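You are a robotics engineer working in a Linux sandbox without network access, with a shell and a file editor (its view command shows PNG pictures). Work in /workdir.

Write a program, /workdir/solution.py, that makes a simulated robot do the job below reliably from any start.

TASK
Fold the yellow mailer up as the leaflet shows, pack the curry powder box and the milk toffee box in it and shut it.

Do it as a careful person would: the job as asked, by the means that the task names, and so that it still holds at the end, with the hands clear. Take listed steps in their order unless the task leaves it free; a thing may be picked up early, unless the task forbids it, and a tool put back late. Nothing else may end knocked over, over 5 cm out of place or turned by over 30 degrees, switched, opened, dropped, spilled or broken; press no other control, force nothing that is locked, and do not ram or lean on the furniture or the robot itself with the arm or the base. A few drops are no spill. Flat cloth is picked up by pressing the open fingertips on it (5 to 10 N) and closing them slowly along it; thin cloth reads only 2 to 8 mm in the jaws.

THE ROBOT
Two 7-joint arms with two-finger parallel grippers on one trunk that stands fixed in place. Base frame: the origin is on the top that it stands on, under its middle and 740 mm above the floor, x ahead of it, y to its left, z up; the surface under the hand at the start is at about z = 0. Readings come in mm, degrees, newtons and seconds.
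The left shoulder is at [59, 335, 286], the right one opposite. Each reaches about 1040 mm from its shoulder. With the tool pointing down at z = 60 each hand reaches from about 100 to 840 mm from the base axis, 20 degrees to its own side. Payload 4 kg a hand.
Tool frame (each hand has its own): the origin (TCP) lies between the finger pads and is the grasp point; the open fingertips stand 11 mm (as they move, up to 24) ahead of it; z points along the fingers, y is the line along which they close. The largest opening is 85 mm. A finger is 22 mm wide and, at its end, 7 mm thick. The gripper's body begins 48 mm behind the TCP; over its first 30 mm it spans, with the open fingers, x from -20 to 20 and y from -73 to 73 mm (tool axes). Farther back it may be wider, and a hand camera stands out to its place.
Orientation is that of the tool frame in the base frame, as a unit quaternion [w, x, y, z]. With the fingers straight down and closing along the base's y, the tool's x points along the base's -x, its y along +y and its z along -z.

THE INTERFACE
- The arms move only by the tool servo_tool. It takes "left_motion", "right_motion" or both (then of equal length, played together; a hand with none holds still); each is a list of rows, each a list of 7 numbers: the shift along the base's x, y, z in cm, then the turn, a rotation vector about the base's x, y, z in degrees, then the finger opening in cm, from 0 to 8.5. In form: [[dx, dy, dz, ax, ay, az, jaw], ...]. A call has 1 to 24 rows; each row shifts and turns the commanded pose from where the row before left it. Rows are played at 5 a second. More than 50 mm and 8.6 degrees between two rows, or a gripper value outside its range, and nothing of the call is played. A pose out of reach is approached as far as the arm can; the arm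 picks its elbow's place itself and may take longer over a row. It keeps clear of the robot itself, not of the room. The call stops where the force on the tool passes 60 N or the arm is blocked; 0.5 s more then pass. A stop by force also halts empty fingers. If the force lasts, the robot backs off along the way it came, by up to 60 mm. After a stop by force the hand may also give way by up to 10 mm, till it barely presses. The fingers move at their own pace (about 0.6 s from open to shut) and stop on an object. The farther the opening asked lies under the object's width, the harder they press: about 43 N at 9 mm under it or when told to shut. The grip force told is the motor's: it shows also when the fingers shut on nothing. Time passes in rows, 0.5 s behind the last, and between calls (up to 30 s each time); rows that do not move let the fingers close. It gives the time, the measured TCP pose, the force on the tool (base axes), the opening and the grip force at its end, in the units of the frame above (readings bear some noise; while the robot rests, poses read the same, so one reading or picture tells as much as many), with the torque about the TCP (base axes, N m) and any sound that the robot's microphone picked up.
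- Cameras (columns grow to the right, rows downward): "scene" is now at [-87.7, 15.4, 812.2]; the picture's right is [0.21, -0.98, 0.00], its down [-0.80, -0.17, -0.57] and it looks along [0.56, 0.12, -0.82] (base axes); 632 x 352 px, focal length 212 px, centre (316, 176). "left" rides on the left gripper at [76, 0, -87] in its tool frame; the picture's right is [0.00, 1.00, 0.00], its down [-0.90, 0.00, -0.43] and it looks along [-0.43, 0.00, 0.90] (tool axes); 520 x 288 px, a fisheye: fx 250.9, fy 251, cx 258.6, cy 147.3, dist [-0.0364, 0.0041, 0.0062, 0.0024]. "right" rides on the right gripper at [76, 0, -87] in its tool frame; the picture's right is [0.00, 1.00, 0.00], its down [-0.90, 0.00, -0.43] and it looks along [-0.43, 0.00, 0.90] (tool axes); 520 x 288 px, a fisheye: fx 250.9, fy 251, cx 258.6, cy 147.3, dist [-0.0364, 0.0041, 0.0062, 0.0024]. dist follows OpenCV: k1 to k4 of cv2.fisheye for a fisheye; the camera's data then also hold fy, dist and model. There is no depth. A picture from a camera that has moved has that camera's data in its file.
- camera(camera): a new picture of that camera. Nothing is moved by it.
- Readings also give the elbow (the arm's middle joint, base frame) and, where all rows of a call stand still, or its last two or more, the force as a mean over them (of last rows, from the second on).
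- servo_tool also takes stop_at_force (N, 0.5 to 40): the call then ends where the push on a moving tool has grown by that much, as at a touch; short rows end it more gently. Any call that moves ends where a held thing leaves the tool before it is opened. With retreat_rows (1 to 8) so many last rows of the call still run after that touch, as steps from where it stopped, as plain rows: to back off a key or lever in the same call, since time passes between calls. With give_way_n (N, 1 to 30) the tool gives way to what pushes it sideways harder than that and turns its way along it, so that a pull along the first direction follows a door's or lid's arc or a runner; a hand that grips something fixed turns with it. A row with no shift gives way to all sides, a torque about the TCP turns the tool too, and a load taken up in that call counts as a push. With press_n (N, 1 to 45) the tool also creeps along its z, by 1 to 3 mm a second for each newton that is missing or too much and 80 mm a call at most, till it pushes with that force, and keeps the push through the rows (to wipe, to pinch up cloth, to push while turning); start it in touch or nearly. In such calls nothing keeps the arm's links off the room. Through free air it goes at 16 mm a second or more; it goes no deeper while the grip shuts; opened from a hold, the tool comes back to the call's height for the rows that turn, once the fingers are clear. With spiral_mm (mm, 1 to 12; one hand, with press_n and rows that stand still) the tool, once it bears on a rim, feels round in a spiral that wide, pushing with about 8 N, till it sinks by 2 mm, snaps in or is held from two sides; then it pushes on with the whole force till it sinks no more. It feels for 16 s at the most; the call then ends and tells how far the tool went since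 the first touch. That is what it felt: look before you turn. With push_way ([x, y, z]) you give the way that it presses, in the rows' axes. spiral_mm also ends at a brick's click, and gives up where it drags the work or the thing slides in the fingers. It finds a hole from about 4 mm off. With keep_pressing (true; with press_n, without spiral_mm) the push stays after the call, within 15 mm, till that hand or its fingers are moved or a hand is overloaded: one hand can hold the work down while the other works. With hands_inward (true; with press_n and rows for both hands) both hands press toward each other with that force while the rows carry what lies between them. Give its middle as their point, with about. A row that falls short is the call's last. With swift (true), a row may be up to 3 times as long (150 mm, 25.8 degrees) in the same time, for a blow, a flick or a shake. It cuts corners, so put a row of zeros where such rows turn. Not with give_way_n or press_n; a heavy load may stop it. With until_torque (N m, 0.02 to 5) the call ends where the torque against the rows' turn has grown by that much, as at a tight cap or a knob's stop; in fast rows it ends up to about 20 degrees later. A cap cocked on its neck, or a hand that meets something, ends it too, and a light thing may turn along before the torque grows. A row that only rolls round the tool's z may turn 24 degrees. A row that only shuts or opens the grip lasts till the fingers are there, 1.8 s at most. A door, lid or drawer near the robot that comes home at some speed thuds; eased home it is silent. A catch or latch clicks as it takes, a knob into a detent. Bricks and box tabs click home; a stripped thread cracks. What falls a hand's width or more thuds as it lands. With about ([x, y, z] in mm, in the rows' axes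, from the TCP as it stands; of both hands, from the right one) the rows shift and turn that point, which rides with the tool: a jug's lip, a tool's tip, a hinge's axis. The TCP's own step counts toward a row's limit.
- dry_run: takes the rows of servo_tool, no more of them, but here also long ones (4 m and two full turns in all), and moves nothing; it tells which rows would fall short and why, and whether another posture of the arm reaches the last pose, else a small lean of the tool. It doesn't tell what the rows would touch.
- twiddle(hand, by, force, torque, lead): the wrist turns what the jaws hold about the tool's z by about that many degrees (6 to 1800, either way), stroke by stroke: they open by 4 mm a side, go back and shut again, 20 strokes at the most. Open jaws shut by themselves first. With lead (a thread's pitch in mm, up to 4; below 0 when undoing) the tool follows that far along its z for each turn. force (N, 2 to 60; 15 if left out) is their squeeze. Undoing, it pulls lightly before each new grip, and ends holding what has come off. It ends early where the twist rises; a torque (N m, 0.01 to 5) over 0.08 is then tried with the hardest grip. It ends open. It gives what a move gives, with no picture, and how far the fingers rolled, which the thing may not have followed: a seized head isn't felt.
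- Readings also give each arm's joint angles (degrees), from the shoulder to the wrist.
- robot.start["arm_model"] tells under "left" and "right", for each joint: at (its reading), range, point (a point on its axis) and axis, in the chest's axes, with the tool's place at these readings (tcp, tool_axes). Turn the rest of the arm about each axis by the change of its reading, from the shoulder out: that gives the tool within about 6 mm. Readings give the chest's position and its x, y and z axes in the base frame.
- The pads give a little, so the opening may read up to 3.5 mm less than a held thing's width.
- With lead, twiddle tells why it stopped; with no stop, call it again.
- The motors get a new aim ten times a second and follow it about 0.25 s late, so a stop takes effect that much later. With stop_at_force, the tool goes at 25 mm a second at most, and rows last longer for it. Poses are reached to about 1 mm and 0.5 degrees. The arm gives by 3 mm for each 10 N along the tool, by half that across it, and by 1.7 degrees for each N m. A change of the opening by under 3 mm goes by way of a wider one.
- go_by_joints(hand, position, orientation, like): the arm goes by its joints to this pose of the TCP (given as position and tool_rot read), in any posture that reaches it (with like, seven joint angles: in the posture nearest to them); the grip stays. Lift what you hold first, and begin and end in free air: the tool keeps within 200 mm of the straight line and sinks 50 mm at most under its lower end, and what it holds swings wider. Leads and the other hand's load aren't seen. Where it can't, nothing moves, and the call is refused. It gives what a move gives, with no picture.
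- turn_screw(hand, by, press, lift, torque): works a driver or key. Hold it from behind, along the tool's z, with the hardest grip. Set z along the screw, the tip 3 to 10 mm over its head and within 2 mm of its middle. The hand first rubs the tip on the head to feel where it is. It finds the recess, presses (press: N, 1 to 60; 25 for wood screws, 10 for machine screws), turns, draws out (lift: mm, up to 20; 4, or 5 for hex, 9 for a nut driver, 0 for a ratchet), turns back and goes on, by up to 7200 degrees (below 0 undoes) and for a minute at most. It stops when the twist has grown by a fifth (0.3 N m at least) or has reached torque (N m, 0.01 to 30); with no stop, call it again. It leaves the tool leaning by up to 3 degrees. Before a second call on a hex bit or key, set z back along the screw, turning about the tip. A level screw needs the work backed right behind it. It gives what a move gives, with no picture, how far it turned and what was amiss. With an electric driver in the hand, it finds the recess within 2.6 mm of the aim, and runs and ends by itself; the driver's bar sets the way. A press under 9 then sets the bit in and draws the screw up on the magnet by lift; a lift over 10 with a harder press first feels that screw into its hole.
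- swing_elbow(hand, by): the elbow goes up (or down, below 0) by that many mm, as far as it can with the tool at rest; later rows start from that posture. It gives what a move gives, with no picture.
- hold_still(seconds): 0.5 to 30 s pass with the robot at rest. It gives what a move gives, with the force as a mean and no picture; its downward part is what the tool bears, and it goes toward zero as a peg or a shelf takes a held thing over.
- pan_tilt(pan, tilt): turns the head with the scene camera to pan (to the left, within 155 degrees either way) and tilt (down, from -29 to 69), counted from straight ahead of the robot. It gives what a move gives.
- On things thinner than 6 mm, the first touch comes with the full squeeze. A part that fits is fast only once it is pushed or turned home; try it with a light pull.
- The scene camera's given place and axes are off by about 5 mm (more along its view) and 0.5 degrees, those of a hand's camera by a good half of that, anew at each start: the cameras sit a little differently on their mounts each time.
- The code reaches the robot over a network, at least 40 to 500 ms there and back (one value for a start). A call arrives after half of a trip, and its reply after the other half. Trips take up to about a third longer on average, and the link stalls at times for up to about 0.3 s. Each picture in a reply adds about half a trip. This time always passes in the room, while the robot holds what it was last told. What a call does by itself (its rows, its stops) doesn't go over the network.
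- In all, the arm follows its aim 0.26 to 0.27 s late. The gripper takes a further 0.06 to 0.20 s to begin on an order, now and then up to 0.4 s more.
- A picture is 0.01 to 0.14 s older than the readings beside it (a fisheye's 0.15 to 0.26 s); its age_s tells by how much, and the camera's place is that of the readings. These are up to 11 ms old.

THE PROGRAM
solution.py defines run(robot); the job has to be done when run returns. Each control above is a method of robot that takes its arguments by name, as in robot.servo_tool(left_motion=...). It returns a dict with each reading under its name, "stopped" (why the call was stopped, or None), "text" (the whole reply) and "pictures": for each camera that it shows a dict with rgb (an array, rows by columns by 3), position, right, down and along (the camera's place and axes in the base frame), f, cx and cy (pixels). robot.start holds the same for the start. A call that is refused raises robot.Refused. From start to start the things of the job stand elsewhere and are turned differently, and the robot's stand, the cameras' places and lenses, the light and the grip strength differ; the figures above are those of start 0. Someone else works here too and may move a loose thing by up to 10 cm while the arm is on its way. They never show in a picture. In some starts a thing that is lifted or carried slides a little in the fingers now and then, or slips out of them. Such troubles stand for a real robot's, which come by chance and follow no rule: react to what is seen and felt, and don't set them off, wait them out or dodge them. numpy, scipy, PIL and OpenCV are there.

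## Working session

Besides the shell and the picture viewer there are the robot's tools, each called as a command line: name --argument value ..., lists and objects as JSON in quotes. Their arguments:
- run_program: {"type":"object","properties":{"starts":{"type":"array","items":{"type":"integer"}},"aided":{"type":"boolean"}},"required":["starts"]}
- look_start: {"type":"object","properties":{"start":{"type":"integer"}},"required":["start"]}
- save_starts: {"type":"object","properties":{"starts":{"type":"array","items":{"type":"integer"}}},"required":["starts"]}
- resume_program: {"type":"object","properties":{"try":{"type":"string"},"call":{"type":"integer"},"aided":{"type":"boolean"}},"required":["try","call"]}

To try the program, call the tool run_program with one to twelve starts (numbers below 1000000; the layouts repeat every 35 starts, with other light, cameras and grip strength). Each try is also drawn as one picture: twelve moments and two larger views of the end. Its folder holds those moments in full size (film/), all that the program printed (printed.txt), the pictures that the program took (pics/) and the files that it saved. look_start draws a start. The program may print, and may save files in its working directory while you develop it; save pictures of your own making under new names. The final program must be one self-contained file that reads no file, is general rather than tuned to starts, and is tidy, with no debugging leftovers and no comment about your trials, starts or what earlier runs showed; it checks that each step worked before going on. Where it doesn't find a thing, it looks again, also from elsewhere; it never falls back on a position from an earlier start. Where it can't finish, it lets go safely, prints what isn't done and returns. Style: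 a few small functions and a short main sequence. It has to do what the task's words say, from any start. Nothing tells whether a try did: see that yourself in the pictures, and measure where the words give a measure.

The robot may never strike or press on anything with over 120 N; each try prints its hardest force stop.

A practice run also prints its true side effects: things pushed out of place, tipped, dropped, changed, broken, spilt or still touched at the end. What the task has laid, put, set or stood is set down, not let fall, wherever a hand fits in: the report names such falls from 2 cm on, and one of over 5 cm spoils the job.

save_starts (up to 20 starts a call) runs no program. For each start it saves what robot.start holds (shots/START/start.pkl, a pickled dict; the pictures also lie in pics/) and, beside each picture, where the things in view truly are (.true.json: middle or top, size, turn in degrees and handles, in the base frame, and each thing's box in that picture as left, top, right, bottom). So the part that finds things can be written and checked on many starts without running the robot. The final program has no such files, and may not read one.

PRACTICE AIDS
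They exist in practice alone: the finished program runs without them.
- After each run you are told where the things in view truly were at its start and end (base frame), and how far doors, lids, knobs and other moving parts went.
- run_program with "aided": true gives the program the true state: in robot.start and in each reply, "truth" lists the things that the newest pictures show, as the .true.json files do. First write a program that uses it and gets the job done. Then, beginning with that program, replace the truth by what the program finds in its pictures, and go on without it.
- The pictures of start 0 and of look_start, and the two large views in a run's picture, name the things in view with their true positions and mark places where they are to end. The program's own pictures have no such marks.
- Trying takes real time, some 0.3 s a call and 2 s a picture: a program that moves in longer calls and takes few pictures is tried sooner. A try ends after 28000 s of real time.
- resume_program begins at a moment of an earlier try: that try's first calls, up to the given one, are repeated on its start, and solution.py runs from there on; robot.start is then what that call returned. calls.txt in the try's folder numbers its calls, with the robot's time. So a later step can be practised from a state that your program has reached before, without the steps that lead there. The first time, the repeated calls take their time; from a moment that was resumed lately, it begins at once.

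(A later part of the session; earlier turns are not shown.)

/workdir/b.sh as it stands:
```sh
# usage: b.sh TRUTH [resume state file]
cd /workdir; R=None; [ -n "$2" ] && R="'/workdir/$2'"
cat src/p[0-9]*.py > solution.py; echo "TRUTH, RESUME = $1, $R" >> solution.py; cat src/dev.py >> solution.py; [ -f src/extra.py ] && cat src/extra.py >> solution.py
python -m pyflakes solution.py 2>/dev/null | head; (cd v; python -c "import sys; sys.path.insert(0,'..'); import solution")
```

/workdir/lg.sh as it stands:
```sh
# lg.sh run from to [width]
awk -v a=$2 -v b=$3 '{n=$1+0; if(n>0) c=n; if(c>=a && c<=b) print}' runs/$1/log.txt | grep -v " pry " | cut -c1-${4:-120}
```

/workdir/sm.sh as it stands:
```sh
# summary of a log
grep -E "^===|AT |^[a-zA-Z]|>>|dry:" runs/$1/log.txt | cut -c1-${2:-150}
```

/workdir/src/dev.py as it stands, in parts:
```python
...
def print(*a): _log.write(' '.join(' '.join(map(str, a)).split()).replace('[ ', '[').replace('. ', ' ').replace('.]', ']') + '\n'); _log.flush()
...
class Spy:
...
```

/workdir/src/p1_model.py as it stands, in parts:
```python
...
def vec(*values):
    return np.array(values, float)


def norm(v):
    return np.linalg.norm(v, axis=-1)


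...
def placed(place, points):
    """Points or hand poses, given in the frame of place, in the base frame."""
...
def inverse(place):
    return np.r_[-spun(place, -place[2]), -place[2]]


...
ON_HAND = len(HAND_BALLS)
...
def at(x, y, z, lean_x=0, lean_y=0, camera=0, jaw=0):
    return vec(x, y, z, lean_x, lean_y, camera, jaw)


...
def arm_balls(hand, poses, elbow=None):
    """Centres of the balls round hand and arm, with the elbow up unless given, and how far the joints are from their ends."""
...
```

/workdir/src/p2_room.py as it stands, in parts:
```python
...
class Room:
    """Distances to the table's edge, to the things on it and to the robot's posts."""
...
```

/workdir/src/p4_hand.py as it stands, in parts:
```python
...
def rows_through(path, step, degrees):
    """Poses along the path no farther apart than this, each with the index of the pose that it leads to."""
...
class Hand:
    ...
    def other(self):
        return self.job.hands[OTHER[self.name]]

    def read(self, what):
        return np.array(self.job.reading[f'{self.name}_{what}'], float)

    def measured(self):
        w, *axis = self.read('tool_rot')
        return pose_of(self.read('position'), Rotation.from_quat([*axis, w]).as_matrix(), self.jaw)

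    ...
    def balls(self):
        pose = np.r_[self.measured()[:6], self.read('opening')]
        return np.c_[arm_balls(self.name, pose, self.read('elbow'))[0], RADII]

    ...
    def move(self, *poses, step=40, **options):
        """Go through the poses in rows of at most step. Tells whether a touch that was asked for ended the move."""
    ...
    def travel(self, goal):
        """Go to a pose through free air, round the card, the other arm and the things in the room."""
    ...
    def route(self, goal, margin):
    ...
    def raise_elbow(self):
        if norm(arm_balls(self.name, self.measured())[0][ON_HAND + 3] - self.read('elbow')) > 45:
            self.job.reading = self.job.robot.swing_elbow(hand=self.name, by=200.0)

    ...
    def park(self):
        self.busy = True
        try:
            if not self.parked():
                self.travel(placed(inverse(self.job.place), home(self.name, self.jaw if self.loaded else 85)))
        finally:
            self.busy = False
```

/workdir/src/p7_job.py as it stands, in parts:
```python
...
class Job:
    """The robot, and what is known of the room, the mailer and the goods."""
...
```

run_program --starts '[12,25,3,24,19]' --aided true

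```text
start 12: the program ran to its end; ended at 977 s after 502 calls; force stops 0; side effects: none; picture: runs/074_start12/film.png
truly, at the start (base frame, mm): yellow mailer middle [466.0, 427.0, 2.0], turned -174.0 degrees; curry powder box middle [843.0, 416.0, 9.0], turned 21.0 degrees; yellow mailer inside top [466.0, 423.0, 3.0], turned -174.0 degrees; milk toffee box middle [213.0, 219.0, 9.0], turned -95.0 degrees; leaflet middle [530.0, 46.0, 133.0], turned 180.0 degrees; yellow mailer front wall middle [457.0, 509.0, 2.0], turned to 0.0 degrees (shut 90.0, open 0.0); yellow mailer right front ear middle [350.0, 496.0, 2.0], turned to -0.0 degrees (shut 90.0, open 0.0); yellow mailer right outer wall middle [348.0, 414.0, 2.0], turned to -0.0 degrees (shut 90.0, open 0.0); yellow mailer right wall top middle [314.0, 411.0, 2.0], turned to -0.0 degrees (shut 90.0, open 0.0); yellow mailer back wall middle [475.0, 346.0, 2.0], turned to -0.0 degrees (shut 90.0, open 0.0); yellow mailer right back ear middle [368.0, 336.0, 2.0], turned to 0.0 degrees (shut 90.0, open 0.0); yellow mailer right inner wall middle [281.0, 407.0, 2.0], turned to -0.0 degrees (shut 90.0, open 0.0); yellow mailer left front ear middle [564.0, 519.0, 2.0], turned to -0.0 degrees (shut 90.0, open 0.0); yellow mailer left outer wall middle [584.0, 440.0, 2.0], turned to -0.0 degrees (shut 90.0, open 0.0); yellow mailer left back ear middle [581.0, 359.0, 2.0], turned to 0.0 degrees (shut 90.0, open 0.0); yellow mailer left wall top middle [618.0, 444.0, 2.0], turned to -0.0 degrees (shut 90.0, open 0.0)
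truly, at the end (base frame, mm): yellow mailer middle [335.0, 213.0, 2.0], turned -166.0 degrees; yellow mailer inside top [336.0, 209.0, 3.0], turned -166.0 degrees; milk toffee box middle [199.0, -58.0, 9.0], turned -94.0 degrees; yellow mailer right back ear middle [260.0, 161.0, 33.0], turned to 88.8 degrees (shut 90.0, open 0.0); yellow mailer right front ear middle [245.0, 221.0, 31.0], turned to 87.9 degrees (shut 90.0, open 0.0); yellow mailer right outer wall middle [220.0, 185.0, 2.0], turned to 0.0 degrees (shut 90.0, open 0.0); yellow mailer right wall top middle [187.0, 177.0, 2.0], turned to 0.5 degrees (shut 90.0, open 0.0); yellow mailer left inner wall middle [490.0, 251.0, 67.0], turned to 21.7 degrees (shut 90.0, open 0.0); yellow mailer right lid wing middle [254.0, 125.0, 112.0], turned to -1.5 degrees (shut 90.0, open 0.0); yellow mailer right inner wall middle [155.0, 169.0, 2.0], turned to -0.0 degrees (shut 90.0, open 0.0); yellow mailer back wall middle [348.0, 159.0, 32.0], turned to 83.0 degrees (shut 90.0, open 0.0); yellow mailer front wall middle [323.0, 263.0, 32.0], turned to 90.0 degrees (shut 90.0, open 0.0); yellow mailer left wall top middle [472.0, 246.0, 39.0], turned to 1.2 degrees (shut 90.0, open 0.0); yellow mailer lid middle [351.0, 149.0, 112.0], turned to -1.1 degrees (shut 90.0, open 0.0); yellow mailer left lid wing middle [447.0, 172.0, 112.0], turned to -0.7 degrees (shut 90.0, open 0.0); yellow mailer left outer wall middle [445.0, 240.0, 19.0], turned to 35.7 degrees (shut 90.0, open 0.0)
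truly, parts that move: yellow mailer front wall turns from 90 (shut) to 0 (open) degrees: 0 at the start, 0 to 161.1 on the way, 90 at the end; yellow mailer right front ear turns from 90 (shut) to 0 (open) degrees: -0 at the start, -78.1 to 172 on the way, 87.9 at the end; yellow mailer right outer wall turns from 90 (shut) to 0 (open) degrees: -0 at the start, -0.1 to 0.2 on the way, 0 at the end; yellow mailer right wall top turns from 90 (shut) to 0 (open) degrees: -0 at the start, -0 to 1.2 on the way, 0.5 at the end; yellow mailer back wall turns from 90 (shut) to 0 (open) degrees: -0 at the start, -0 to 146.9 on the way, 83 at the end; yellow mailer right back ear turns from 90 (shut) to 0 (open) degrees: 0 at the start, -24.3 to 172 on the way, 88.8 at the end; yellow mailer right inner wall turns from 90 (shut) to 0 (open) degrees: -0 at the start, -0 to -0 on the way, -0 at the end; yellow mailer left front ear turns from 90 (shut) to 0 (open) degrees: -0 at the start, -78.1 to 164.6 on the way, 84.4 at the end

start 25: the program ran to its end; ended at 1857 s after 923 calls; force stops 1, the hardest at 60 N; side effects: none; picture: runs/074_start25/film.png
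truly, at the start (base frame, mm): yellow mailer middle [536.0, 473.0, 2.0], turned 155.0 degrees; curry powder box middle [804.0, 441.0, 9.0], turned -89.0 degrees; yellow mailer inside top [535.0, 470.0, 3.0], turned 155.0 degrees; milk toffee box middle [228.0, 382.0, 9.0], turned 88.0 degrees; leaflet middle [530.0, 51.0, 133.0], turned 180.0 degrees; yellow mailer right back ear middle [405.0, 445.0, 2.0], turned to 0.0 degrees (shut 90.0, open 0.0); leaflet middle [530.0, -162.0, 133.0], turned 0.0 degrees; yellow mailer right lid wing middle [378.0, 368.0, 2.0], turned to 0.0 degrees (shut 90.0, open 0.0); yellow mailer right outer wall middle [428.0, 523.0, 2.0], turned to -0.0 degrees (shut 90.0, open 0.0); yellow mailer back wall middle [502.0, 399.0, 2.0], turned to -0.0 degrees (shut 90.0, open 0.0); yellow mailer right wall top middle [398.0, 538.0, 2.0], turned to -0.0 degrees (shut 90.0, open 0.0); yellow mailer lid middle [468.0, 326.0, 2.0], turned to -0.0 degrees (shut 90.0, open 0.0); yellow mailer right inner wall middle [368.0, 551.0, 2.0], turned to -0.0 degrees (shut 90.0, open 0.0); yellow mailer right front ear middle [473.0, 592.0, 2.0], turned to -0.0 degrees (shut 90.0, open 0.0); yellow mailer tuck flap middle [436.0, 256.0, 2.0], turned to -0.0 degrees (shut 90.0, open 0.0); yellow mailer front wall middle [571.0, 547.0, 2.0], turned to 0.0 degrees (shut 90.0, open 0.0)
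truly, at the end (base frame, mm): yellow mailer middle [457.0, 307.0, 2.0], turned -111.0 degrees; curry powder box middle [437.0, 264.0, 12.0], turned -21.0 degrees; yellow mailer tuck flap middle [404.0, 327.0, 118.0], turned to 44.6 degrees (shut 90.0, open 0.0); yellow mailer lid middle [466.0, 303.0, 92.0], turned to 52.1 degrees (shut 90.0, open 0.0); yellow mailer right lid wing middle [428.0, 239.0, 75.0], turned to 98.0 degrees (shut 90.0, open 0.0); yellow mailer right wall top middle [426.0, 227.0, 63.0], turned to 87.6 degrees (shut 90.0, open 0.0); yellow mailer front wall middle [409.0, 325.0, 32.0], turned to 91.2 degrees (shut 90.0, open 0.0); yellow mailer right inner wall middle [428.0, 231.0, 33.0], turned to 91.7 degrees (shut 90.0, open 0.0); yellow mailer back wall middle [504.0, 289.0, 32.0], turned to 91.3 degrees (shut 90.0, open 0.0); yellow mailer right outer wall middle [425.0, 224.0, 32.0], turned to 89.6 degrees (shut 90.0, open 0.0); leaflet middle [530.0, 51.0, 133.0], turned 180.0 degrees; wide pierced sleeve middle [195.0, -455.0, 38.0], turned 0.0 degrees
truly, parts that move: yellow mailer right back ear turns from 90 (shut) to 0 (open) degrees: 0 at the start, -32.3 to 169 on the way, 89.4 at the end; yellow mailer right lid wing turns from 90 (shut) to 0 (open) degrees: 0 at the start, -3.6 to 171.1 on the way, 98 at the end; yellow mailer right outer wall turns from 90 (shut) to 0 (open) degrees: -0 at the start, -0 to 90.5 on the way, 89.6 at the end; yellow mailer back wall turns from 90 (shut) to 0 (open) degrees: -0 at the start, -0.1 to 149.7 on the way, 91.3 at the end; yellow mailer right wall top turns from 90 (shut) to 0 (open) degrees: -0 at the start, -0 to 93.3 on the way, 87.6 at the end; yellow mailer lid turns from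 90 (shut) to 0 (open) degrees: -0 at the start, -0 to 86.4 on the way, 52.1 at the end; yellow mailer right inner wall turns from 90 (shut) to 0 (open) degrees: -0 at the start, -0 to 131 on the way, 91.7 at the end; yellow mailer right front ear turns from 90 (shut) to 0 (open) degrees: -0 at the start, -76.2 to 165.6 on the way, 89.5 at the end

start 3: the program ran to its end; ended at 1424 s after 748 calls; force stops 0; side effects: none; picture: runs/074_start3/film.png
truly, at the start (base frame, mm): yellow mailer middle [537.0, 423.0, 2.0], turned -175.0 degrees; curry powder box middle [851.0, 400.0, 9.0], turned -31.0 degrees; yellow mailer inside top [538.0, 419.0, 3.0], turned -175.0 degrees; milk toffee box middle [282.0, 203.0, 9.0], turned -18.0 degrees; yellow mailer right front ear middle [423.0, 493.0, 2.0], turned to -0.0 degrees (shut 90.0, open 0.0); yellow mailer front wall middle [530.0, 504.0, 2.0], turned to 0.0 degrees (shut 90.0, open 0.0); leaflet middle [530.0, 46.0, 133.0], turned 180.0 degrees; yellow mailer right outer wall middle [419.0, 412.0, 2.0], turned to -0.0 degrees (shut 90.0, open 0.0); yellow mailer left front ear middle [637.0, 513.0, 2.0], turned to -0.0 degrees (shut 90.0, open 0.0); yellow mailer right wall top middle [385.0, 408.0, 2.0], turned to -0.0 degrees (shut 90.0, open 0.0); yellow mailer right inner wall middle [352.0, 405.0, 2.0], turned to -0.0 degrees (shut 90.0, open 0.0); yellow mailer left outer wall middle [656.0, 434.0, 2.0], turned to -0.0 degrees (shut 90.0, open 0.0); yellow mailer right back ear middle [438.0, 333.0, 2.0], turned to 0.0 degrees (shut 90.0, open 0.0); yellow mailer back wall middle [545.0, 341.0, 2.0], turned to -0.0 degrees (shut 90.0, open 0.0); yellow mailer left wall top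 middle [690.0, 437.0, 2.0], turned to -0.0 degrees (shut 90.0, open 0.0); leaflet middle [530.0, -162.0, 133.0], turned 0.0 degrees
truly, at the end (base frame, mm): yellow mailer middle [434.0, 329.0, 2.0], turned -38.0 degrees; curry powder box middle [477.0, 300.0, 12.0], turned -128.0 degrees; yellow mailer inside top [436.0, 333.0, 3.0], turned -38.0 degrees; milk toffee box middle [419.0, 347.0, 12.0], turned -128.0 degrees; wide pierced sleeve middle [195.0, -455.0, 38.0], turned 0.0 degrees; yellow mailer left lid wing middle [403.0, 409.0, 114.0], turned to 99.0 degrees (shut 90.0, open 0.0)
truly, parts that move: yellow mailer right front ear turns from 90 (shut) to 0 (open) degrees: -0 at the start, -78.2 to 166.6 on the way, 89.4 at the end; yellow mailer front wall turns from 90 (shut) to 0 (open) degrees: 0 at the start, 0 to 161.1 on the way, 89.7 at the end; yellow mailer right outer wall turns from 90 (shut) to 0 (open) degrees: -0 at the start, -0.1 to 90.5 on the way, 89.5 at the end; yellow mailer left front ear turns from 90 (shut) to 0 (open) degrees: -0 at the start, -78.2 to 165.8 on the way, 89.4 at the end; yellow mailer right wall top turns from 90 (shut) to 0 (open) degrees: -0 at the start, -0 to 91.6 on the way, 89.3 at the end; yellow mailer right inner wall turns from 90 (shut) to 0 (open) degrees: -0 at the start, -0 to 136 on the way, 90 at the end; yellow mailer left outer wall turns from 90 (shut) to 0 (open) degrees: -0 at the start, -0.1 to 90.5 on the way, 89.5 at the end; yellow mailer right back ear turns from 90 (shut) to 0 (open) degrees: 0 at the start, -29.6 to 168.3 on the way, 89.4 at the end

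start 24: the program ran to its end; ended at 345 s after 153 calls; force stops 0; side effects: none; picture: runs/074_start24/film.png
truly, at the start (base frame, mm): yellow mailer middle [183.0, 21.0, 2.0], turned 95.0 degrees; curry powder box middle [-1.0, -167.0, 9.0], turned 172.0 degrees; yellow mailer inside top [179.0, 20.0, 3.0], turned 95.0 degrees; milk toffee box middle [161.0, 282.0, 9.0], turned -178.0 degrees; yellow mailer left front ear middle [274.0, -79.0, 2.0], turned to -0.0 degrees (shut 90.0, open 0.0); yellow mailer front wall middle [265.0, 28.0, 2.0], turned to 0.0 degrees (shut 90.0, open 0.0); yellow mailer left outer wall middle [194.0, -98.0, 2.0], turned to -0.0 degrees (shut 90.0, open 0.0); yellow mailer left wall top middle [198.0, -132.0, 2.0], turned to -0.0 degrees (shut 90.0, open 0.0); yellow mailer right front ear middle [253.0, 135.0, 2.0], turned to -0.0 degrees (shut 90.0, open 0.0); yellow mailer left inner wall middle [201.0, -164.0, 2.0], turned to -0.0 degrees (shut 90.0, open 0.0); yellow mailer right outer wall middle [172.0, 139.0, 2.0], turned to -0.0 degrees (shut 90.0, open 0.0); yellow mailer left back ear middle [113.0, -94.0, 2.0], turned to 0.0 degrees (shut 90.0, open 0.0); yellow mailer right inner wall middle [166.0, 206.0, 2.0], turned to -0.0 degrees (shut 90.0, open 0.0); yellow mailer back wall middle [101.0, 13.0, 2.0], turned to -0.0 degrees (shut 90.0, open 0.0); yellow mailer right wall top middle [169.0, 173.0, 2.0], turned to -0.0 degrees (shut 90.0, open 0.0)
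truly, at the end (base frame, mm): yellow mailer middle [245.0, -31.0, 2.0], turned 95.0 degrees; curry powder box middle [-220.0, 361.0, 9.0], turned -128.0 degrees; yellow mailer inside top [241.0, -31.0, 3.0], turned 95.0 degrees; milk toffee box middle [-252.0, -298.0, 9.0], turned 122.0 degrees; steel barrel middle [110.0, 600.0, 35.0], turned 90.0 degrees; brass die middle [110.0, 710.0, 11.0], turned 90.0 degrees; ring cradle middle [230.0, 660.0, 7.0], turned 94.0 degrees; dough roll middle [-5.0, 700.0, 32.0], turned 90.0 degrees; dough saucer middle [-5.0, 700.0, 3.0], turned 90.0 degrees; press stand middle [70.0, 900.0, 103.0], turned 90.0 degrees
truly, parts that move: yellow mailer left front ear turns from 90 (shut) to 0 (open) degrees: -0 at the start, -0 to -0 on the way, 0 at the end; yellow mailer front wall turns from 90 (shut) to 0 (open) degrees: 0 at the start, 0 to 0.2 on the way, 0.2 at the end; yellow mailer left outer wall turns from 90 (shut) to 0 (open) degrees: -0 at the start, -0 to 0.2 on the way, 0.2 at the end; yellow mailer left wall top turns from 90 (shut) to 0 (open) degrees: -0 at the start, -0 to -0 on the way, 0 at the end; yellow mailer right front ear turns from 90 (shut) to 0 (open) degrees: -0 at the start, -0 to -0 on the way, 0 at the end; yellow mailer left inner wall turns from 90 (shut) to 0 (open) degrees: -0 at the start, -0 to -0 on the way, 0 at the end; yellow mailer right outer wall turns from 90 (shut) to 0 (open) degrees: -0 at the start, -0 to 0.4 on the way, 0.1 at the end; yellow mailer left back ear turns from 90 (shut) to 0 (open) degrees: 0 at the start, 0 to 0.4 on the way, 0.4 at the end

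start 19: the program ran to its end; ended at 733 s after 417 calls; force stops 0; side effects: none; picture: runs/074_start19/film.png
truly, at the start (base frame, mm): yellow mailer middle [83.0, 163.0, 2.0], turned -78.0 degrees; curry powder box middle [285.0, 420.0, 9.0], turned -114.0 degrees; yellow mailer inside top [87.0, 163.0, 3.0], turned -78.0 degrees; milk toffee box middle [49.0, -218.0, 9.0], turned 113.0 degrees; leaflet middle [454.0, 130.0, 133.0], turned -90.0 degrees; yellow mailer right lid wing middle [263.0, 98.0, 2.0], turned to 0.0 degrees (shut 90.0, open 0.0); yellow mailer tuck flap middle [318.0, 211.0, 2.0], turned to -0.0 degrees (shut 90.0, open 0.0); yellow mailer right back ear middle [184.0, 74.0, 2.0], turned to 0.0 degrees (shut 90.0, open 0.0); yellow mailer lid middle [242.0, 195.0, 2.0], turned to -0.0 degrees (shut 90.0, open 0.0); leaflet middle [661.0, 130.0, 133.0], turned 90.0 degrees; yellow mailer left lid wing middle [222.0, 293.0, 2.0], turned to 0.0 degrees (shut 90.0, open 0.0); yellow mailer back wall middle [164.0, 179.0, 2.0], turned to -0.0 degrees (shut 90.0, open 0.0); yellow mailer right inner wall middle [121.0, -19.0, 2.0], turned to -0.0 degrees (shut 90.0, open 0.0); yellow mailer right wall top middle [114.0, 13.0, 2.0], turned to -0.0 degrees (shut 90.0, open 0.0); yellow mailer right outer wall middle [107.0, 46.0, 2.0], turned to -0.0 degrees (shut 90.0, open 0.0); yellow mailer left back ear middle [141.0, 284.0, 2.0], turned to 0.0 degrees (shut 90.0, open 0.0)
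truly, at the end (base frame, mm): yellow mailer middle [165.0, 223.0, 2.0], turned 4.0 degrees; yellow mailer inside top [165.0, 227.0, 3.0], turned 4.0 degrees; milk toffee box middle [49.0, -218.0, 9.0], turned 113.0 degrees; yellow mailer front wall middle [171.0, 142.0, 2.0], turned to 0.2 degrees (shut 90.0, open 0.0); yellow mailer left front ear middle [63.0, 135.0, 2.0], turned to 0.1 degrees (shut 90.0, open 0.0); yellow mailer right front ear middle [278.0, 150.0, 2.0], turned to 0.4 degrees (shut 90.0, open 0.0); yellow mailer left outer wall middle [47.0, 215.0, 2.0], turned to 0.0 degrees (shut 90.0, open 0.0); yellow mailer right outer wall middle [284.0, 231.0, 2.0], turned to 0.0 degrees (shut 90.0, open 0.0); yellow mailer back wall middle [160.0, 305.0, 2.0], turned to -0.0 degrees (shut 90.0, open 0.0); yellow mailer left wall top middle [13.0, 213.0, 2.0], turned to -0.0 degrees (shut 90.0, open 0.0); yellow mailer right wall top middle [318.0, 233.0, 2.0], turned to 0.3 degrees (shut 90.0, open 0.0); yellow mailer left back ear middle [53.0, 296.0, 2.0], turned to 0.4 degrees (shut 90.0, open 0.0); yellow mailer right back ear middle [267.0, 311.0, 2.0], turned to 0.6 degrees (shut 90.0, open 0.0); yellow mailer left inner wall middle [-20.0, 211.0, 2.0], turned to -0.0 degrees (shut 90.0, open 0.0); yellow mailer right inner wall middle [351.0, 236.0, 2.0], turned to 0.4 degrees (shut 90.0, open 0.0); yellow mailer lid middle [154.0, 385.0, 2.0], turned to 0.0 degrees (shut 90.0, open 0.0)
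truly, parts that move: yellow mailer right lid wing turns from 90 (shut) to 0 (open) degrees: 0 at the start, 0 to 0.4 on the way, 0.4 at the end; yellow mailer tuck flap turns from 90 (shut) to 0 (open) degrees: -0 at the start, -0 to -0 on the way, 0 at the end; yellow mailer right back ear turns from 90 (shut) to 0 (open) degrees: 0 at the start, 0 to 0.6 on the way, 0.6 at the end; yellow mailer lid turns from 90 (shut) to 0 (open) degrees: -0 at the start, -0 to -0 on the way, 0 at the end; yellow mailer left lid wing turns from 90 (shut) to 0 (open) degrees: 0 at the start, 0 to 0.4 on the way, 0.3 at the end; yellow mailer back wall turns from 90 (shut) to 0 (open) degrees: -0 at the start, -0 to 0.1 on the way, -0 at the end; yellow mailer right inner wall turns from 90 (shut) to 0 (open) degrees: -0 at the start, -0 to 0.4 on the way, 0.4 at the end; yellow mailer right wall top turns from 90 (shut) to 0 (open) degrees: -0 at the start, -0 to 0.3 on the way, 0.3 at the end
```

```bash
cd /workdir; for r in 12 25 3; do echo "--- $r"; ./sm.sh 074_start$r 140 | grep -v "^===" | cut -c1-140; done; for r in 24 19; do echo "--- $r"; ./sm.sh 074_start$r 140 | head -20; done
```

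```text
--- 12
14 AT [466 427 -174] -1 left [20 30 0] [0 0 90] [-20 -20 180] t=15 cpu=15
98 AT [387 351 126] 1 right [10 -10 315] [0 0 270] [-5 25 0] t=199 cpu=10
166 AT [390 353 126] 1 right [30 0 0] [-20 25 0] t=299 cpu=10
220 AT [404 361 117] ('front ear', 1) left [-30 0 225] [0 -25 270] t=435 cpu=18
262 AT [406 370 105] ('back ear', 1) left [-20 0 225] [30 0 325] t=524 cpu=11
304 AT [408 331 165] ('front ear', -1) left [10 10 0] [-5 -25 -90] t=615 cpu=8
dry: right hand would fall short: row 6, 7, 8, 9, 10 (row 6: the arm would meet the robot's body; short by 176.0 mm
352 AT [369 292 -165] ('back ear', -1) left [20 10 0] [-30 0 -145] t=710 cpu=6
>> right hand out of reach, approached as far as the arm can: row 2 (row 2: the arm would meet the robot's body; short by 23.0 mm and 6.0 de
folding the ears: the right hand fell short: the arm would meet the robot's body
375 AT [328 252 -165] ('back ear', -1) left [20 10 0] [-30 0 -145] t=753 cpu=5
409 AT [328 252 -165] -1 left [10 10 0] [0 0 180] [-25 0 -90] t=820 cpu=0
477 AT [328 212 -165] -1 left [0 -3 -90] [-25 -6 -90] [0 -20 -90] [0 -3 -90] t=931 cpu=3
dry: right hand would fall short: row 4, 5, 6, 7 (row 4: the arm would meet the robot's body; short by 34.0 mm and
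dry: right hand would fall short: row 4, 5, 6, 7 (row 4: the arm would meet the robot's body; short by 34.0 mm and
>> the left upper arm leant on something, up to 57 N
>> stopped in row 18 (right hand): the arm was blocked (hand on the other arm); the commanded pose is now the measured one
locking a side: the left arm was stopped in row 18 (right hand): the arm was blocked (hand on the other arm); the commanded pose is now the 
>> the left upper arm leant on something, up to 15 N
>> the left upper arm leant on something, up to 15 N
>> right hand out of reach, approached as far as the arm can: row 1 (row 1: the arm would meet the other arm; short by 39.0 mm and 0.0 degre
>> the right wrist leant on something, up to 6 N
Not finished: the right hand fell short: the arm would meet the other arm
>> the right wrist leant on something, up to 7 N
>> stopped in row 1 (left hand): the arm was blocked (arm near the other arm); the commanded pose is now the measured one
Traceback (most recent call last):
END cpu 102
--- 25
53 AT [498 472 164] -1 left [20 30 0] [0 0 -90] [-10 -20 180] t=114 cpu=25
138 AT [478 371 44] -1 left [-10 -10 -90] [0 0 90] [0 25 0] t=278 cpu=9
214 AT [482 374 44] -1 left [-20 20 135] [0 25 0] t=398 cpu=11
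251 AT [524 362 51] ('back ear', 1) left [-30 0 315] [30 -5 325] t=498 cpu=12
297 AT [445 364 51] ('front ear', 1) left [-20 0 135] [0 -25 270] t=614 cpu=8
343 AT [326 408 66] ('front ear', -1) right [10 10 0] [-5 -25 -90] t=713 cpu=7
dry: right hand would fall short: row 4, 5, 6, 7 (row 4: the arm would meet the robot's body; short by 174.0 mm and
dry: right hand would fall short: row 4, 5, 6, 7, 8 (row 4: the arm would meet the robot's body; short by 33.0 mm a
427 AT [268 289 -159] ('back ear', -1) left [20 10 0] [-30 0 -145] t=883 cpu=10
457 AT [269 290 -159] -1 left [10 10 -90] [0 0 180] [-25 0 -90] t=940 cpu=0
dry: right hand would fall short: row 4, 5, 6, 7 (row 4: the arm would meet the robot's body; short by 119.0 mm and
>> right hand out of reach, approached as far as the arm can: row 16 (row 16: the arm would meet the robot's body; short by 33.0 mm and 6.0 
raising a side: the right hand fell short: the arm would meet the robot's body
486 AT [309 252 -174] -1 left [10 10 0] [0 0 180] [-25 0 -90] t=992 cpu=4
553 AT [328 254 -159] -1 left [0 -3 -90] [-25 -6 -90] [0 -20 -90] [0 -3 -90] t=1100 cpu=2
>> heard: click
606 AT [355 309 123] 1 left [-10 0 180] [0 0 0] [25 0 270] t=1208 cpu=5
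660 AT [354 310 123] 1 left [-20 0 180] [25 -6 270] [0 -20 270] t=1299 cpu=0
>> heard: click
700 AT [355 312 122] left [0 0 270] [0 0 270] t=1380 cpu=0
721 AT [354 313 122] left [0 0 270] t=1415 cpu=0
756 AT [375 292 2] 1 left [-15 0 180] [-7 19 30] t=1483 cpu=7
803 AT [376 432 -103] -1 left [35 0 180] [2 19 150] t=1597 cpu=8
835 AT [375 431 -103] -1 left [35 0 180] [-15 1 -180] t=1668 cpu=4
867 AT [376 431 -103] 1 left [0 34 180] [0 0 45] t=1739 cpu=0
>> stopped in row 3 (left hand): the force on the tool passed its limit at 60 N (the readings are from after the stop); the commanded pose i
shutting the lid: the left arm was stopped in row 3 (left hand): the force on the tool passed its limit at 60 N (the readings are from after
915 AT [457 307 -111] 1 left [0 -17 0] [0 0 0] t=1840 cpu=3
shutting the lid: the lid jammed
END cpu 142
--- 3
15 AT [537 423 -175] -1 left [20 30 0] [0 0 90] [-20 -20 180] t=15 cpu=13
102 AT [481 364 50] -1 left [-10 -10 -90] [0 0 90] [0 25 0] t=199 cpu=9
173 AT [484 367 49] -1 left [-20 20 135] [0 25 0] t=304 cpu=10
212 AT [528 356 54] ('back ear', 1) left [-20 0 225] [30 -5 325] t=396 cpu=12
257 AT [449 359 54] ('front ear', 1) left [-20 0 135] [0 -25 270] t=509 cpu=9
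305 AT [348 402 69] ('front ear', -1) right [10 10 0] [-5 -25 -90] t=606 cpu=7
356 AT [269 262 -171] ('back ear', -1) left [20 10 0] [-30 -5 -145] t=711 cpu=6
392 AT [269 263 -171] -1 left [10 10 0] [0 0 180] [-25 0 -90] t=778 cpu=0
461 AT [307 244 -156] -1 left [0 -3 -90] [-25 -6 -90] [0 -20 -90] [0 -3 -90] t=892 cpu=3
>> heard: click
512 AT [410 305 128] 1 left [-10 0 180] [0 0 0] [25 0 270] t=992 cpu=7
563 AT [412 308 128] 1 left [-20 0 180] [25 -6 270] [0 -20 270] t=1077 cpu=0
>> heard: click
618 AT [412 308 127] left [0 0 270] [0 0 270] t=1179 cpu=0
639 AT [411 310 127] left [0 0 270] t=1207 cpu=0
672 AT [373 307 7] 1 left [-15 0 180] [-7 19 30] t=1260 cpu=5
717 AT [433 329 -38] -1 left [25 0 0] [7 19 150] t=1360 cpu=7
>> stopped in row 24 (right hand): the arm was blocked (arm near the robot's body); the commanded pose is now the measured one
Not finished: the right arm was stopped in row 24 (right hand): the arm was blocked (arm near the robot's body); the commanded pose is now t
END cpu 112
--- 24
=== 1 folding the front wall
71 AT [247 48 103] -1 left [10 20 45] [0 0 -90] [-20 -20 180] t=178 cpu=22
dry: right hand would fall short: row 4, 5, 6 (row 4: joint 1, 3 at its end (1 is at the shoulder); short by 68.0 m
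dry: right hand would fall short: row 3, 4, 5, 6 (row 3: joint 1, 3 at its end (1 is at the shoulder); short by 86.
dry: right hand would fall short: row 3, 4, 5, 6, 7 (row 3: joint 1, 3 at its end (1 is at the shoulder); short by
dry: right hand would fall short: row 3, 4, 5, 6 (row 3: joint 1, 3 at its end (1 is at the shoulder); short by 28.
dry: right hand would fall short: row 3, 4, 5, 6, 7 (row 3: joint 1, 3 at its end (1 is at the shoulder); short by
folding the front wall: no free way for the right hand
>> the left upper arm leant on something, up to 14 N
131 AT [245 -31 95] 1 right [-10 20 180] [0 0 270] [20 -25 0] t=314 cpu=23
dry: right hand would fall short: row 4, 5, 6 (row 4: joint 1, 3 at its end (1 is at the shoulder); short by 160.0
dry: right hand would fall short: row 3, 4, 5 (row 3: joint 1, 3 at its end (1 is at the shoulder); short by 69.0 m
dry: right hand would fall short: row 3, 4, 5 (row 3: joint 1, 3 at its end (1 is at the shoulder); short by 69.0 m
dry: right hand would fall short: row 4, 5, 6 (row 4: joint 1, 3 at its end (1 is at the shoulder); short by 160.0
dry: right hand would fall short: row 3, 4, 5 (row 3: joint 1, 3 at its end (1 is at the shoulder); short by 176.0
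folding the front wall: no free way for the right hand
dry: right hand would fall short: row 4, 5, 6 (row 4: joint 1, 3 at its end (1 is at the shoulder); short by 160.0
dry: right hand would fall short: row 4, 5, 6 (row 4: joint 1, 3 at its end (1 is at the shoulder); short by 160.0
dry: right hand would fall short: row 4, 5, 6 (row 4: joint 1, 3 at its end (1 is at the shoulder); short by 160.0
dry: right hand would fall short: row 4, 5, 6 (row 4: joint 1, 3 at its end (1 is at the shoulder); short by 160.0
--- 19
=== 1 folding the front wall
>> right hand out of reach, approached as far as the arm can: row 7 (row 7: the arm would meet the robot's body; short by 1.0 mm and 2.0 deg
>> right hand out of reach, approached as far as the arm can: row 6 (row 6: the arm would meet the robot's body; short by 3.0 mm and 3.0 deg
dry: right hand would fall short: row 4 (row 4: the arm would meet the robot's body; short by 10.0 mm and 1.0 degre
dry: right hand would fall short: row 4 (row 4: the arm would meet the robot's body; short by 37.0 mm and 18.0 degr
dry: right hand would fall short: row 5 (row 5: the arm would meet the robot's body; short by 47.0 mm and 5.0 degre
dry: right hand would fall short: row 4 (row 4: the arm would meet the robot's body; short by 17.0 mm and 5.0 degre
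dry: right hand would fall short: row 4 (row 4: the arm would meet the robot's body; short by 17.0 mm and 14.0 degr
folding the front wall: no free way for the right hand
folding the front wall: the mailer would not move to where there is room
>> right hand out of reach, approached as far as the arm can: row 6 (row 6: the arm would meet the robot's body; short by 5.0 mm and 6.0 deg
folding the front wall: the right hand fell short: the arm would meet the robot's body
END cpu 99
```

```bash
cd /workdir; ./lg.sh 074_start12 477 510 190; echo; ./lg.sh 074_start25 835 930 150; echo; ./lg.sh 074_start3 717 760 150; ls runs/074_start12/film
```

```text
477 LOOK [328 212 -165] F=90 B=65 L=10 fe+=88 be+=91 fe-=84 be-=86 o-=42 i-=22
477 AT [328 212 -165] -1 left [0 -3 -90] [-25 -6 -90] [0 -20 -90] [0 -3 -90] t=931 cpu=3
dry: right hand would fall short: row 4, 5, 6, 7 (row 4: the arm would meet the robot's body; short by 34.0 mm and
dry: right hand would fall short: row 4, 5, 6, 7 (row 4: the arm would meet the robot's body; short by 34.0 mm and
488 stand_wall R[85 17 20] f[-1 1 -0] j2.8 | be+=89 m[-2 1 -1 0]
489 stand_wall R[84 11 11] f[2 1 11] j3.0 | B=80 m[-1 -1 -1 0]
490 grip R[84 10 7] f[1 -1 16] j3.0 | B=85 L=2
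492 travel L[-34 -38 202][-10 -15 -180] | B=89 L=-7
495 LOOK [330 213 -166] F=90 B=90 L=-7 fe+=88 be+=89 fe-=84 be-=86 o-=42 i-=22
498 travel L[-219 -4 116][-24 -6 -91] j55.2 | L=-9
>> the left upper arm leant on something, up to 57 N
>> stopped in row 18 (right hand): the arm was blocked (hand on the other arm); the commanded pose is now the measured one
locking a side: the left arm was stopped in row 18 (right hand): the arm was blocked (hand on the other arm); the commanded pose is now the measured one
499 grip R[86 13 4] f[1 -1 4] j26.9 | B=83 L=-1 m[-5 1 0 0]
>> the left upper arm leant on something, up to 15 N
500 let_go R[87 13 7] f[-0 -0 -0] j26.9 |
>> the left upper arm leant on something, up to 15 N
501 let_go R[88 14 7] f[-1 0 -0] j26.9 |
>> right hand out of reach, approached as far as the arm can: row 1 (row 1: the arm would meet the other arm; short by 39.0 mm and 0.0 degrees)
>> the right wrist leant on something, up to 6 N
Not finished: the right hand fell short: the arm would meet the other arm
502 let_go R[86 12 10] f[-0 0 0] j26.9 |
>> the right wrist leant on something, up to 7 N
>> stopped in row 1 (left hand): the arm was blocked (arm near the other arm); the commanded pose is now the measured one
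Traceback (most recent call last):
  File "solution.py", line 1424, in run
    try: _run(Spy(robot))
         ~~~~^^^^^^^^^^^^
  File "solution.py", line 1323, in run
    job.let_go()
    ~~~~~~~~~~^^
  File "solution.py", line 1264, in let_go
    hand.shift(6 * Z)
    ~~~~~~~~~~^^^^^^^
  File "solution.py", line 480, in shift
    return self.move(self.target() + np.r_[by, 0, 0, 0, 0], **options)
           ~~~~~~~~~^^^^^^^^^^^^^^^^^^^^^^^^^^^^^^^^^^^^^^^^^^^^^^^^^^
  File "solution.py", line 465, in move
    raise Trouble(f'the {self.name} arm was {stopped}')
<run_path>.Trouble: the right arm was stopped in row 1 (left hand): the arm was blocked (arm near the other arm); the commanded pose is now the measured one
END cpu 102

835 LOOK [375 431 -103] F=90 B=84 L=5 fe+=89 be+=89 w+=98 o+=90 t+=88 i+=91 fe-=89 be-=89 w-=99 o-=90 t-=89 i-=90
=== 12 bending the tuck flap
835 AT [375 431 -103] -1 left [35 0 180] [-15 1 -180] t=1668 cpu=4
843 pinch_front R[47 -51 39] f[0 -1 0] j2.7 |
847 LOOK [376 431 -103] F=90 B=83 L=5 fe+=89 be+=89 w+=98 o+=90 t+=88 i+=91 fe-=89 be-=89 w-=99 o-=90 t-=89 i-=90
850 bend_tuck L[1 63 187] f[-0 0 1] j2.8 |
851 bend_tuck L[-1 51 178] f[2 -1 -0] j2.8 | T=54 L=1
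852 grip L[-1 51 179] f[-0 -1 -1] j30.1 | T=43
853 bend_tuck L[-14 16 211] f[0 0 -0] j30.1 |
854 grip R[47 -51 40] f[1 0 -0] j26.9 |
855 let_go R[47 -51 45] f[0 0 1] j26.9 |
856 let_go R[46 -51 84] f[-1 -0 0] j26.9 | t-=89
867 LOOK [376 431 -103] F=90 B=83 T=43 fe+=89 be+=89 w+=98 o+=90 t+=88 i+=91 fe-=89 be-=89 w-=99 o-=90 t-=89 i-=90
=== 13 shutting the lid
867 AT [376 431 -103] 1 left [0 34 180] [0 0 45] t=1739 cpu=0
871 shut_lid L[1 -8 83] f[-1 -2 2] j55.2 | T=64 L=68 B=91 m[3 31 -2 0]
872 shut_lid L[-0 -9 73] f[3 2 12] j61.8 | T=44 L=78
873 touch L[-0 -4 72] f[1 -1 6] j60.6 | T=50
874 shut_lid L[-0 -6 84] f[-1 0 -0] j59.3 | L=70
876 travel L[-0 -23 83][-0 0 45] | T=44 L=78 m[-1 25 -9 0]
878 touch L[-0 -23 83] f[-0 -0 4] |
879 shut_lid L[1 -25 111] f[0 -0 1] | L=60
882 travel L[-1 -38 204][0 -15 45] | L=46
884 LOOK [401 426 -112] F=90 B=83 L=46 T=44 fe+=89 be+=89 w+=98 o+=90 t+=88 i+=91 fe-=89 be-=89 w-=99 o-=90 t-=88 i-=91
886 travel L[1 -53 80][0 -0 -180] j49.9 | L=78 m[-1 8 1 0]
887 pinch_front L[-3 -47 44] f[0 2 25] j51.0 | T=82 w+=109 m[-4 -4 0 0]
888 slide L[46 -68 44] f[-7 2 24] j49.7 | L=80 m[45 -25 0 0]
889 grip L[47 -70 46] f[-1 -2 4] j52.3 | T=44 L=86 w+=125 m[43 -3 1 0]
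890 slide L[1 -53 83] f[-0 -0 1] j50.7 | L=71 w+=98 m[-7 25 2 0]
892 travel L[-1 -38 202][0 -15 45] | L=52 m[-6 43 1 0]
894 LOOK [403 376 -111] F=91 B=83 L=52 T=45 fe+=90 be+=89 w+=98 o+=90 t+=88 i+=91 fe-=90 be-=89 w-=99 o-=90 t-=88 i-=91
896 travel L[2 -51 80][0 -0 -179] j49.8 | L=77 m[0 2 0 0]
897 pinch_front L[-3 -45 52] f[0 -2 4] j35.2 | T=67 L=81 w+=113 m[-4 9 0 0]
>> stopped in row 3 (left hand): the force on the tool passed its limit at 60 N (the readings are from after the stop); the commanded pose is now the 
shutting the lid: the left arm was stopped in row 3 (left hand): the force on the tool passed its limit at 60 N (the readings are from after the stop)
898 grip L[-2 -45 56] f[0 -3 4] j60.8 | T=55 w+=106 m[-4 41 0 0]
899 let_go L[-2 -45 61] f[1 -2 2] j59.9 | T=52 L=78 m[-5 49 0 0]
900 let_go L[-2 -45 86] f[1 -1 0] j58.7 | L=67 w+=98 m[-5 57 1 0]
902 travel L[-1 -39 203][-0 -15 45] | T=45 L=52
904 LOOK [458 360 -110] F=91 B=83 L=52 T=45 fe+=90 be+=89 w+=98 o+=90 t+=88 i+=92 fe-=90 be-=89 w-=98 o-=90 t-=88 i-=91
906 travel L[-1 -50 79][-0 -0 -0] j50.1 | L=78 i+=92 m[0 2 0 0]
908 pinch_front L[-2 -47 43] f[-0 -1 22] j54.5 | T=82 L=80 w+=110 m[-1 -7 0 0]
909 slide L[47 -69 43] f[-6 4 22] j52.2 | m[48 -26 0 0]
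910 grip L[47 -71 47] f[-0 -3 3] j52.9 | T=46 L=86 w+=125 m[49 2 -2 0]
911 slide L[-0 -52 83] f[0 -1 1] j51.2 | L=70 w+=98 m[-1 33 -1 0]
913 travel L[1 -39 204][-0 -15 45] | L=52 m[-1 41 -1 0]
915 LOOK [457 307 -111] F=91 B=83 L=52 T=45 fe+=90 be+=89 w+=98 o+=90 t+=88 i+=92 fe-=90 be-=89 w-=98 o-=90 t-=88 i-=91
915 AT [457 307 -111] 1 left [0 -17 0] [0 0 0] t=1840 cpu=3
918 shut_lid L[-1 -9 92] f[-0 0 2] j52.6 | L=74
919 shut_lid L[-1 -9 88] f[-0 -1 3] j56.7 | L=78
shutting the lid: the lid jammed
921 travel L[0 -39 202][0 -15 0] | L=52
923 LOOK [457 307 -111] F=91 B=91 L=52 T=45 fe+=90 be+=89 w+=98 o+=90 t+=88 i+=92 fe-=90 be-=89 w-=98 o-=90 t-=88 i-=91
END cpu 142

717 LOOK [433 329 -38] F=90 B=83 fe+=89 be+=90 w+=99 o+=90 t+=90 i+=90 fe-=89 be-=89 w-=-15 o-=90 t-=88 i-=91
717 AT [433 329 -38] -1 left [25 0 0] [7 19 150] t=1360 cpu=7
724 pinch_front R[44 -51 38] f[-0 2 -0] j2.3 |
728 LOOK [434 329 -38] F=90 B=83 fe+=89 be+=89 w+=99 o+=90 t+=90 i+=90 fe-=89 be-=89 w-=-15 o-=90 t-=88 i-=91
732 bend_wing L[-55 37 92] f[-1 -1 1] | w-=147
733 bend_wing L[-43 52 90] f[-2 -2 -0] | w-=172 L=-6
734 grip L[-42 53 90] f[-1 -2 0] | t+=89
735 bend_wing L[-105 39 91] f[0 0 0] | w-=99
736 bend_wing L[-122 39 172] f[0 0 0] | L=-0
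737 grip R[44 -52 39] f[0 -0 -0] j27.0 |
738 let_go R[44 -52 46] f[-1 -1 -1] j27.0 |
739 let_go R[45 -52 86] f[0 -0 -0] j27.0 |
>> stopped in row 24 (right hand): the arm was blocked (arm near the robot's body); the commanded pose is now the measured one
Not finished: the right arm was stopped in row 24 (right hand): the arm was blocked (arm near the robot's body); the commanded pose is now the measure
END cpu 112
00_0s.png
01_54s.png
02_99s.png
03_164s.png
04_244s.png
05_360s.png
06_524s.png
07_587s.png
08_682s.png
09_753s.png
10_896s.png
11_977s.png
```

View /workdir/runs/074_start12/film.png

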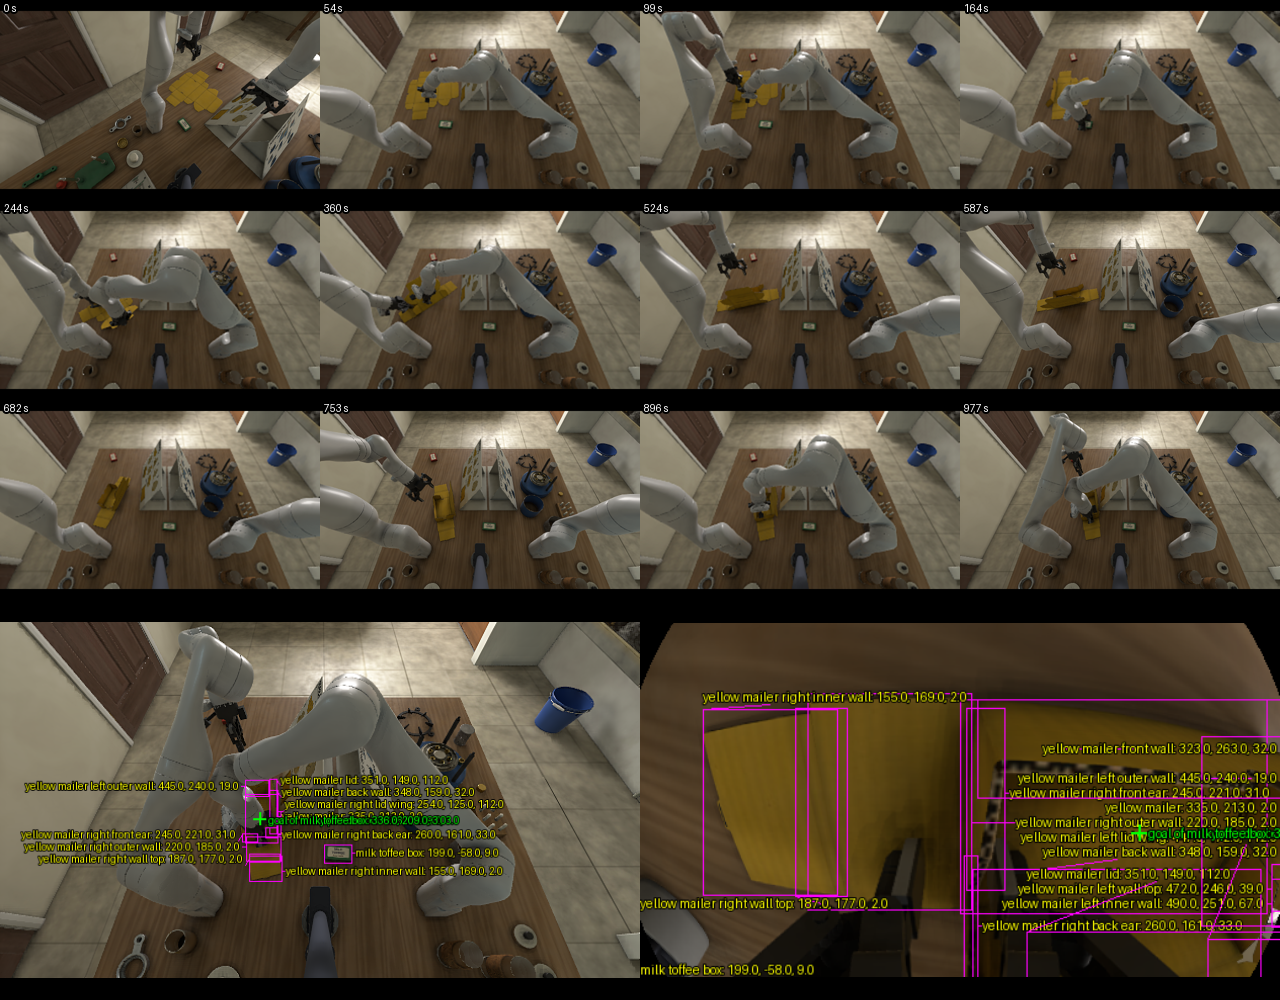

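```bash
cd /workdir; python - <<'E'
import pickle,numpy as np
S=pickle.load(open('shots/12/start.pkl','rb'))
np.set_printoptions(precision=2,suppress=True)
for j in S['arm_model']['right']['joints'] if 'joints' in S['arm_model']['right'] else S['arm_model']['right'].items(): print(j)
print({k:v for k,v in S['arm_model']['right'].items() if k!='joints'})
E
cat > src/extra.py <<'E'
def run(robot):
    spy = Spy(robot); job = Job(spy)
    for h in job.hands.values(): h.park()
    S = pickle.load(open('/workdir/runs/074_start12/state477.pkl', 'rb'))
    job.place, job.folds, job.room = vec(330, 213, -166), dict(S['folds'], back=90, lid=-7), Room(*S['room'])
    L, R = job.hands['left'], job.hands['right']
    def show(H, tag):
        c, sl, tw = arm_balls(H.name, H.measured()); b = H.balls(); o = H.other.balls()
        d = norm(b[:, None, :3] - o[:, :3]) - b[:, None, 3] - o[:, 3]
        print(tag, H.measured(), 'elb', H.read('elbow'), 'model', c[ON_HAND + 3], 'tw', round(tw), 'J', H.read('joint angles'), 'gap', round(d.min()), np.unravel_index(d.argmin(), d.shape)[0], np.unravel_index(d.argmin(), d.shape)[1])
        return d.min()
    def slow(H, goal):
        path, sf = H.route(goal, 20); print('route', path, sf)
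        for p in [r[0] for r in rows_through(path, 100, 20)]:
            H.move(placed(inverse(job.place), p))
            if show(H, ' ') < 8: break
    slow(R, at(84, 10, 32, 0, -3, -90)); R.raise_elbow(); R.busy = True; show(R, 'R')
    L.travel(at(-34, -38, 202, -10, -15, -180, 85)); show(L, 'L')
    slow(L, at(-219, -4, 116, -24, -6, -91, 55))
E
./b.sh True
```

```text
('at', [50.0, 23.97, 0.95, 70.44, -0.39, 85.58, 130.86])
('range', [[-175.0, 175.0], [-126.0, 126.0], [-175.0, 175.0], [2.0, 145.0], [-175.0, 175.0], [-117.0, 117.0], [-175.0, 175.0]])
('point', [[60.0, -330.0, -128.3], [64.1, -333.5, 0.0], [123.9, -272.1, 192.3], [174.0, -202.4, 384.5], [305.3, -41.1, 368.4], [374.3, 38.8, 360.3], [374.2, 39.0, 192.8]])
('axis', [[0.0, 0.0, 1.0], [-0.7661, 0.6427, 0.0], [-0.2611, -0.3112, -0.9138], [-0.7563, 0.6542, -0.0067], [-0.6527, -0.7538, 0.0768], [-0.756, 0.6546, 0.0001], [-0.0001, -0.0003, 1.0]])
('slides', [False, False, False, False, False, False, False])
('tcp', [374.2, 39.0, 50.8])
('tool_axes', [[-1.0, 0.0004, -0.0001], [0.0004, 1.0, 0.0003], [0.0001, 0.0003, -1.0]])
{'at': [50.0, 23.97, 0.95, 70.44, -0.39, 85.58, 130.86], 'range': [[-175.0, 175.0], [-126.0, 126.0], [-175.0, 175.0], [2.0, 145.0], [-175.0, 175.0], [-117.0, 117.0], [-175.0, 175.0]], 'point': [[60.0, -330.0, -128.3], [64.1, -333.5, 0.0], [123.9, -272.1, 192.3], [174.0, -202.4, 384.5], [305.3, -41.1, 368.4], [374.3, 38.8, 360.3], [374.2, 39.0, 192.8]], 'axis': [[0.0, 0.0, 1.0], [-0.7661, 0.6427, 0.0], [-0.2611, -0.3112, -0.9138], [-0.7563, 0.6542, -0.0067], [-0.6527, -0.7538, 0.0768], [-0.756, 0.6546, 0.0001], [-0.0001, -0.0003, 1.0]], 'slides': [False, False, False, False, False, False, False], 'tcp': [374.2, 39.0, 50.8], 'tool_axes': [[-1.0, 0.0004, -0.0001], [0.0004, 1.0, 0.0003], [0.0001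, 0.0003, -1.0]]}
```

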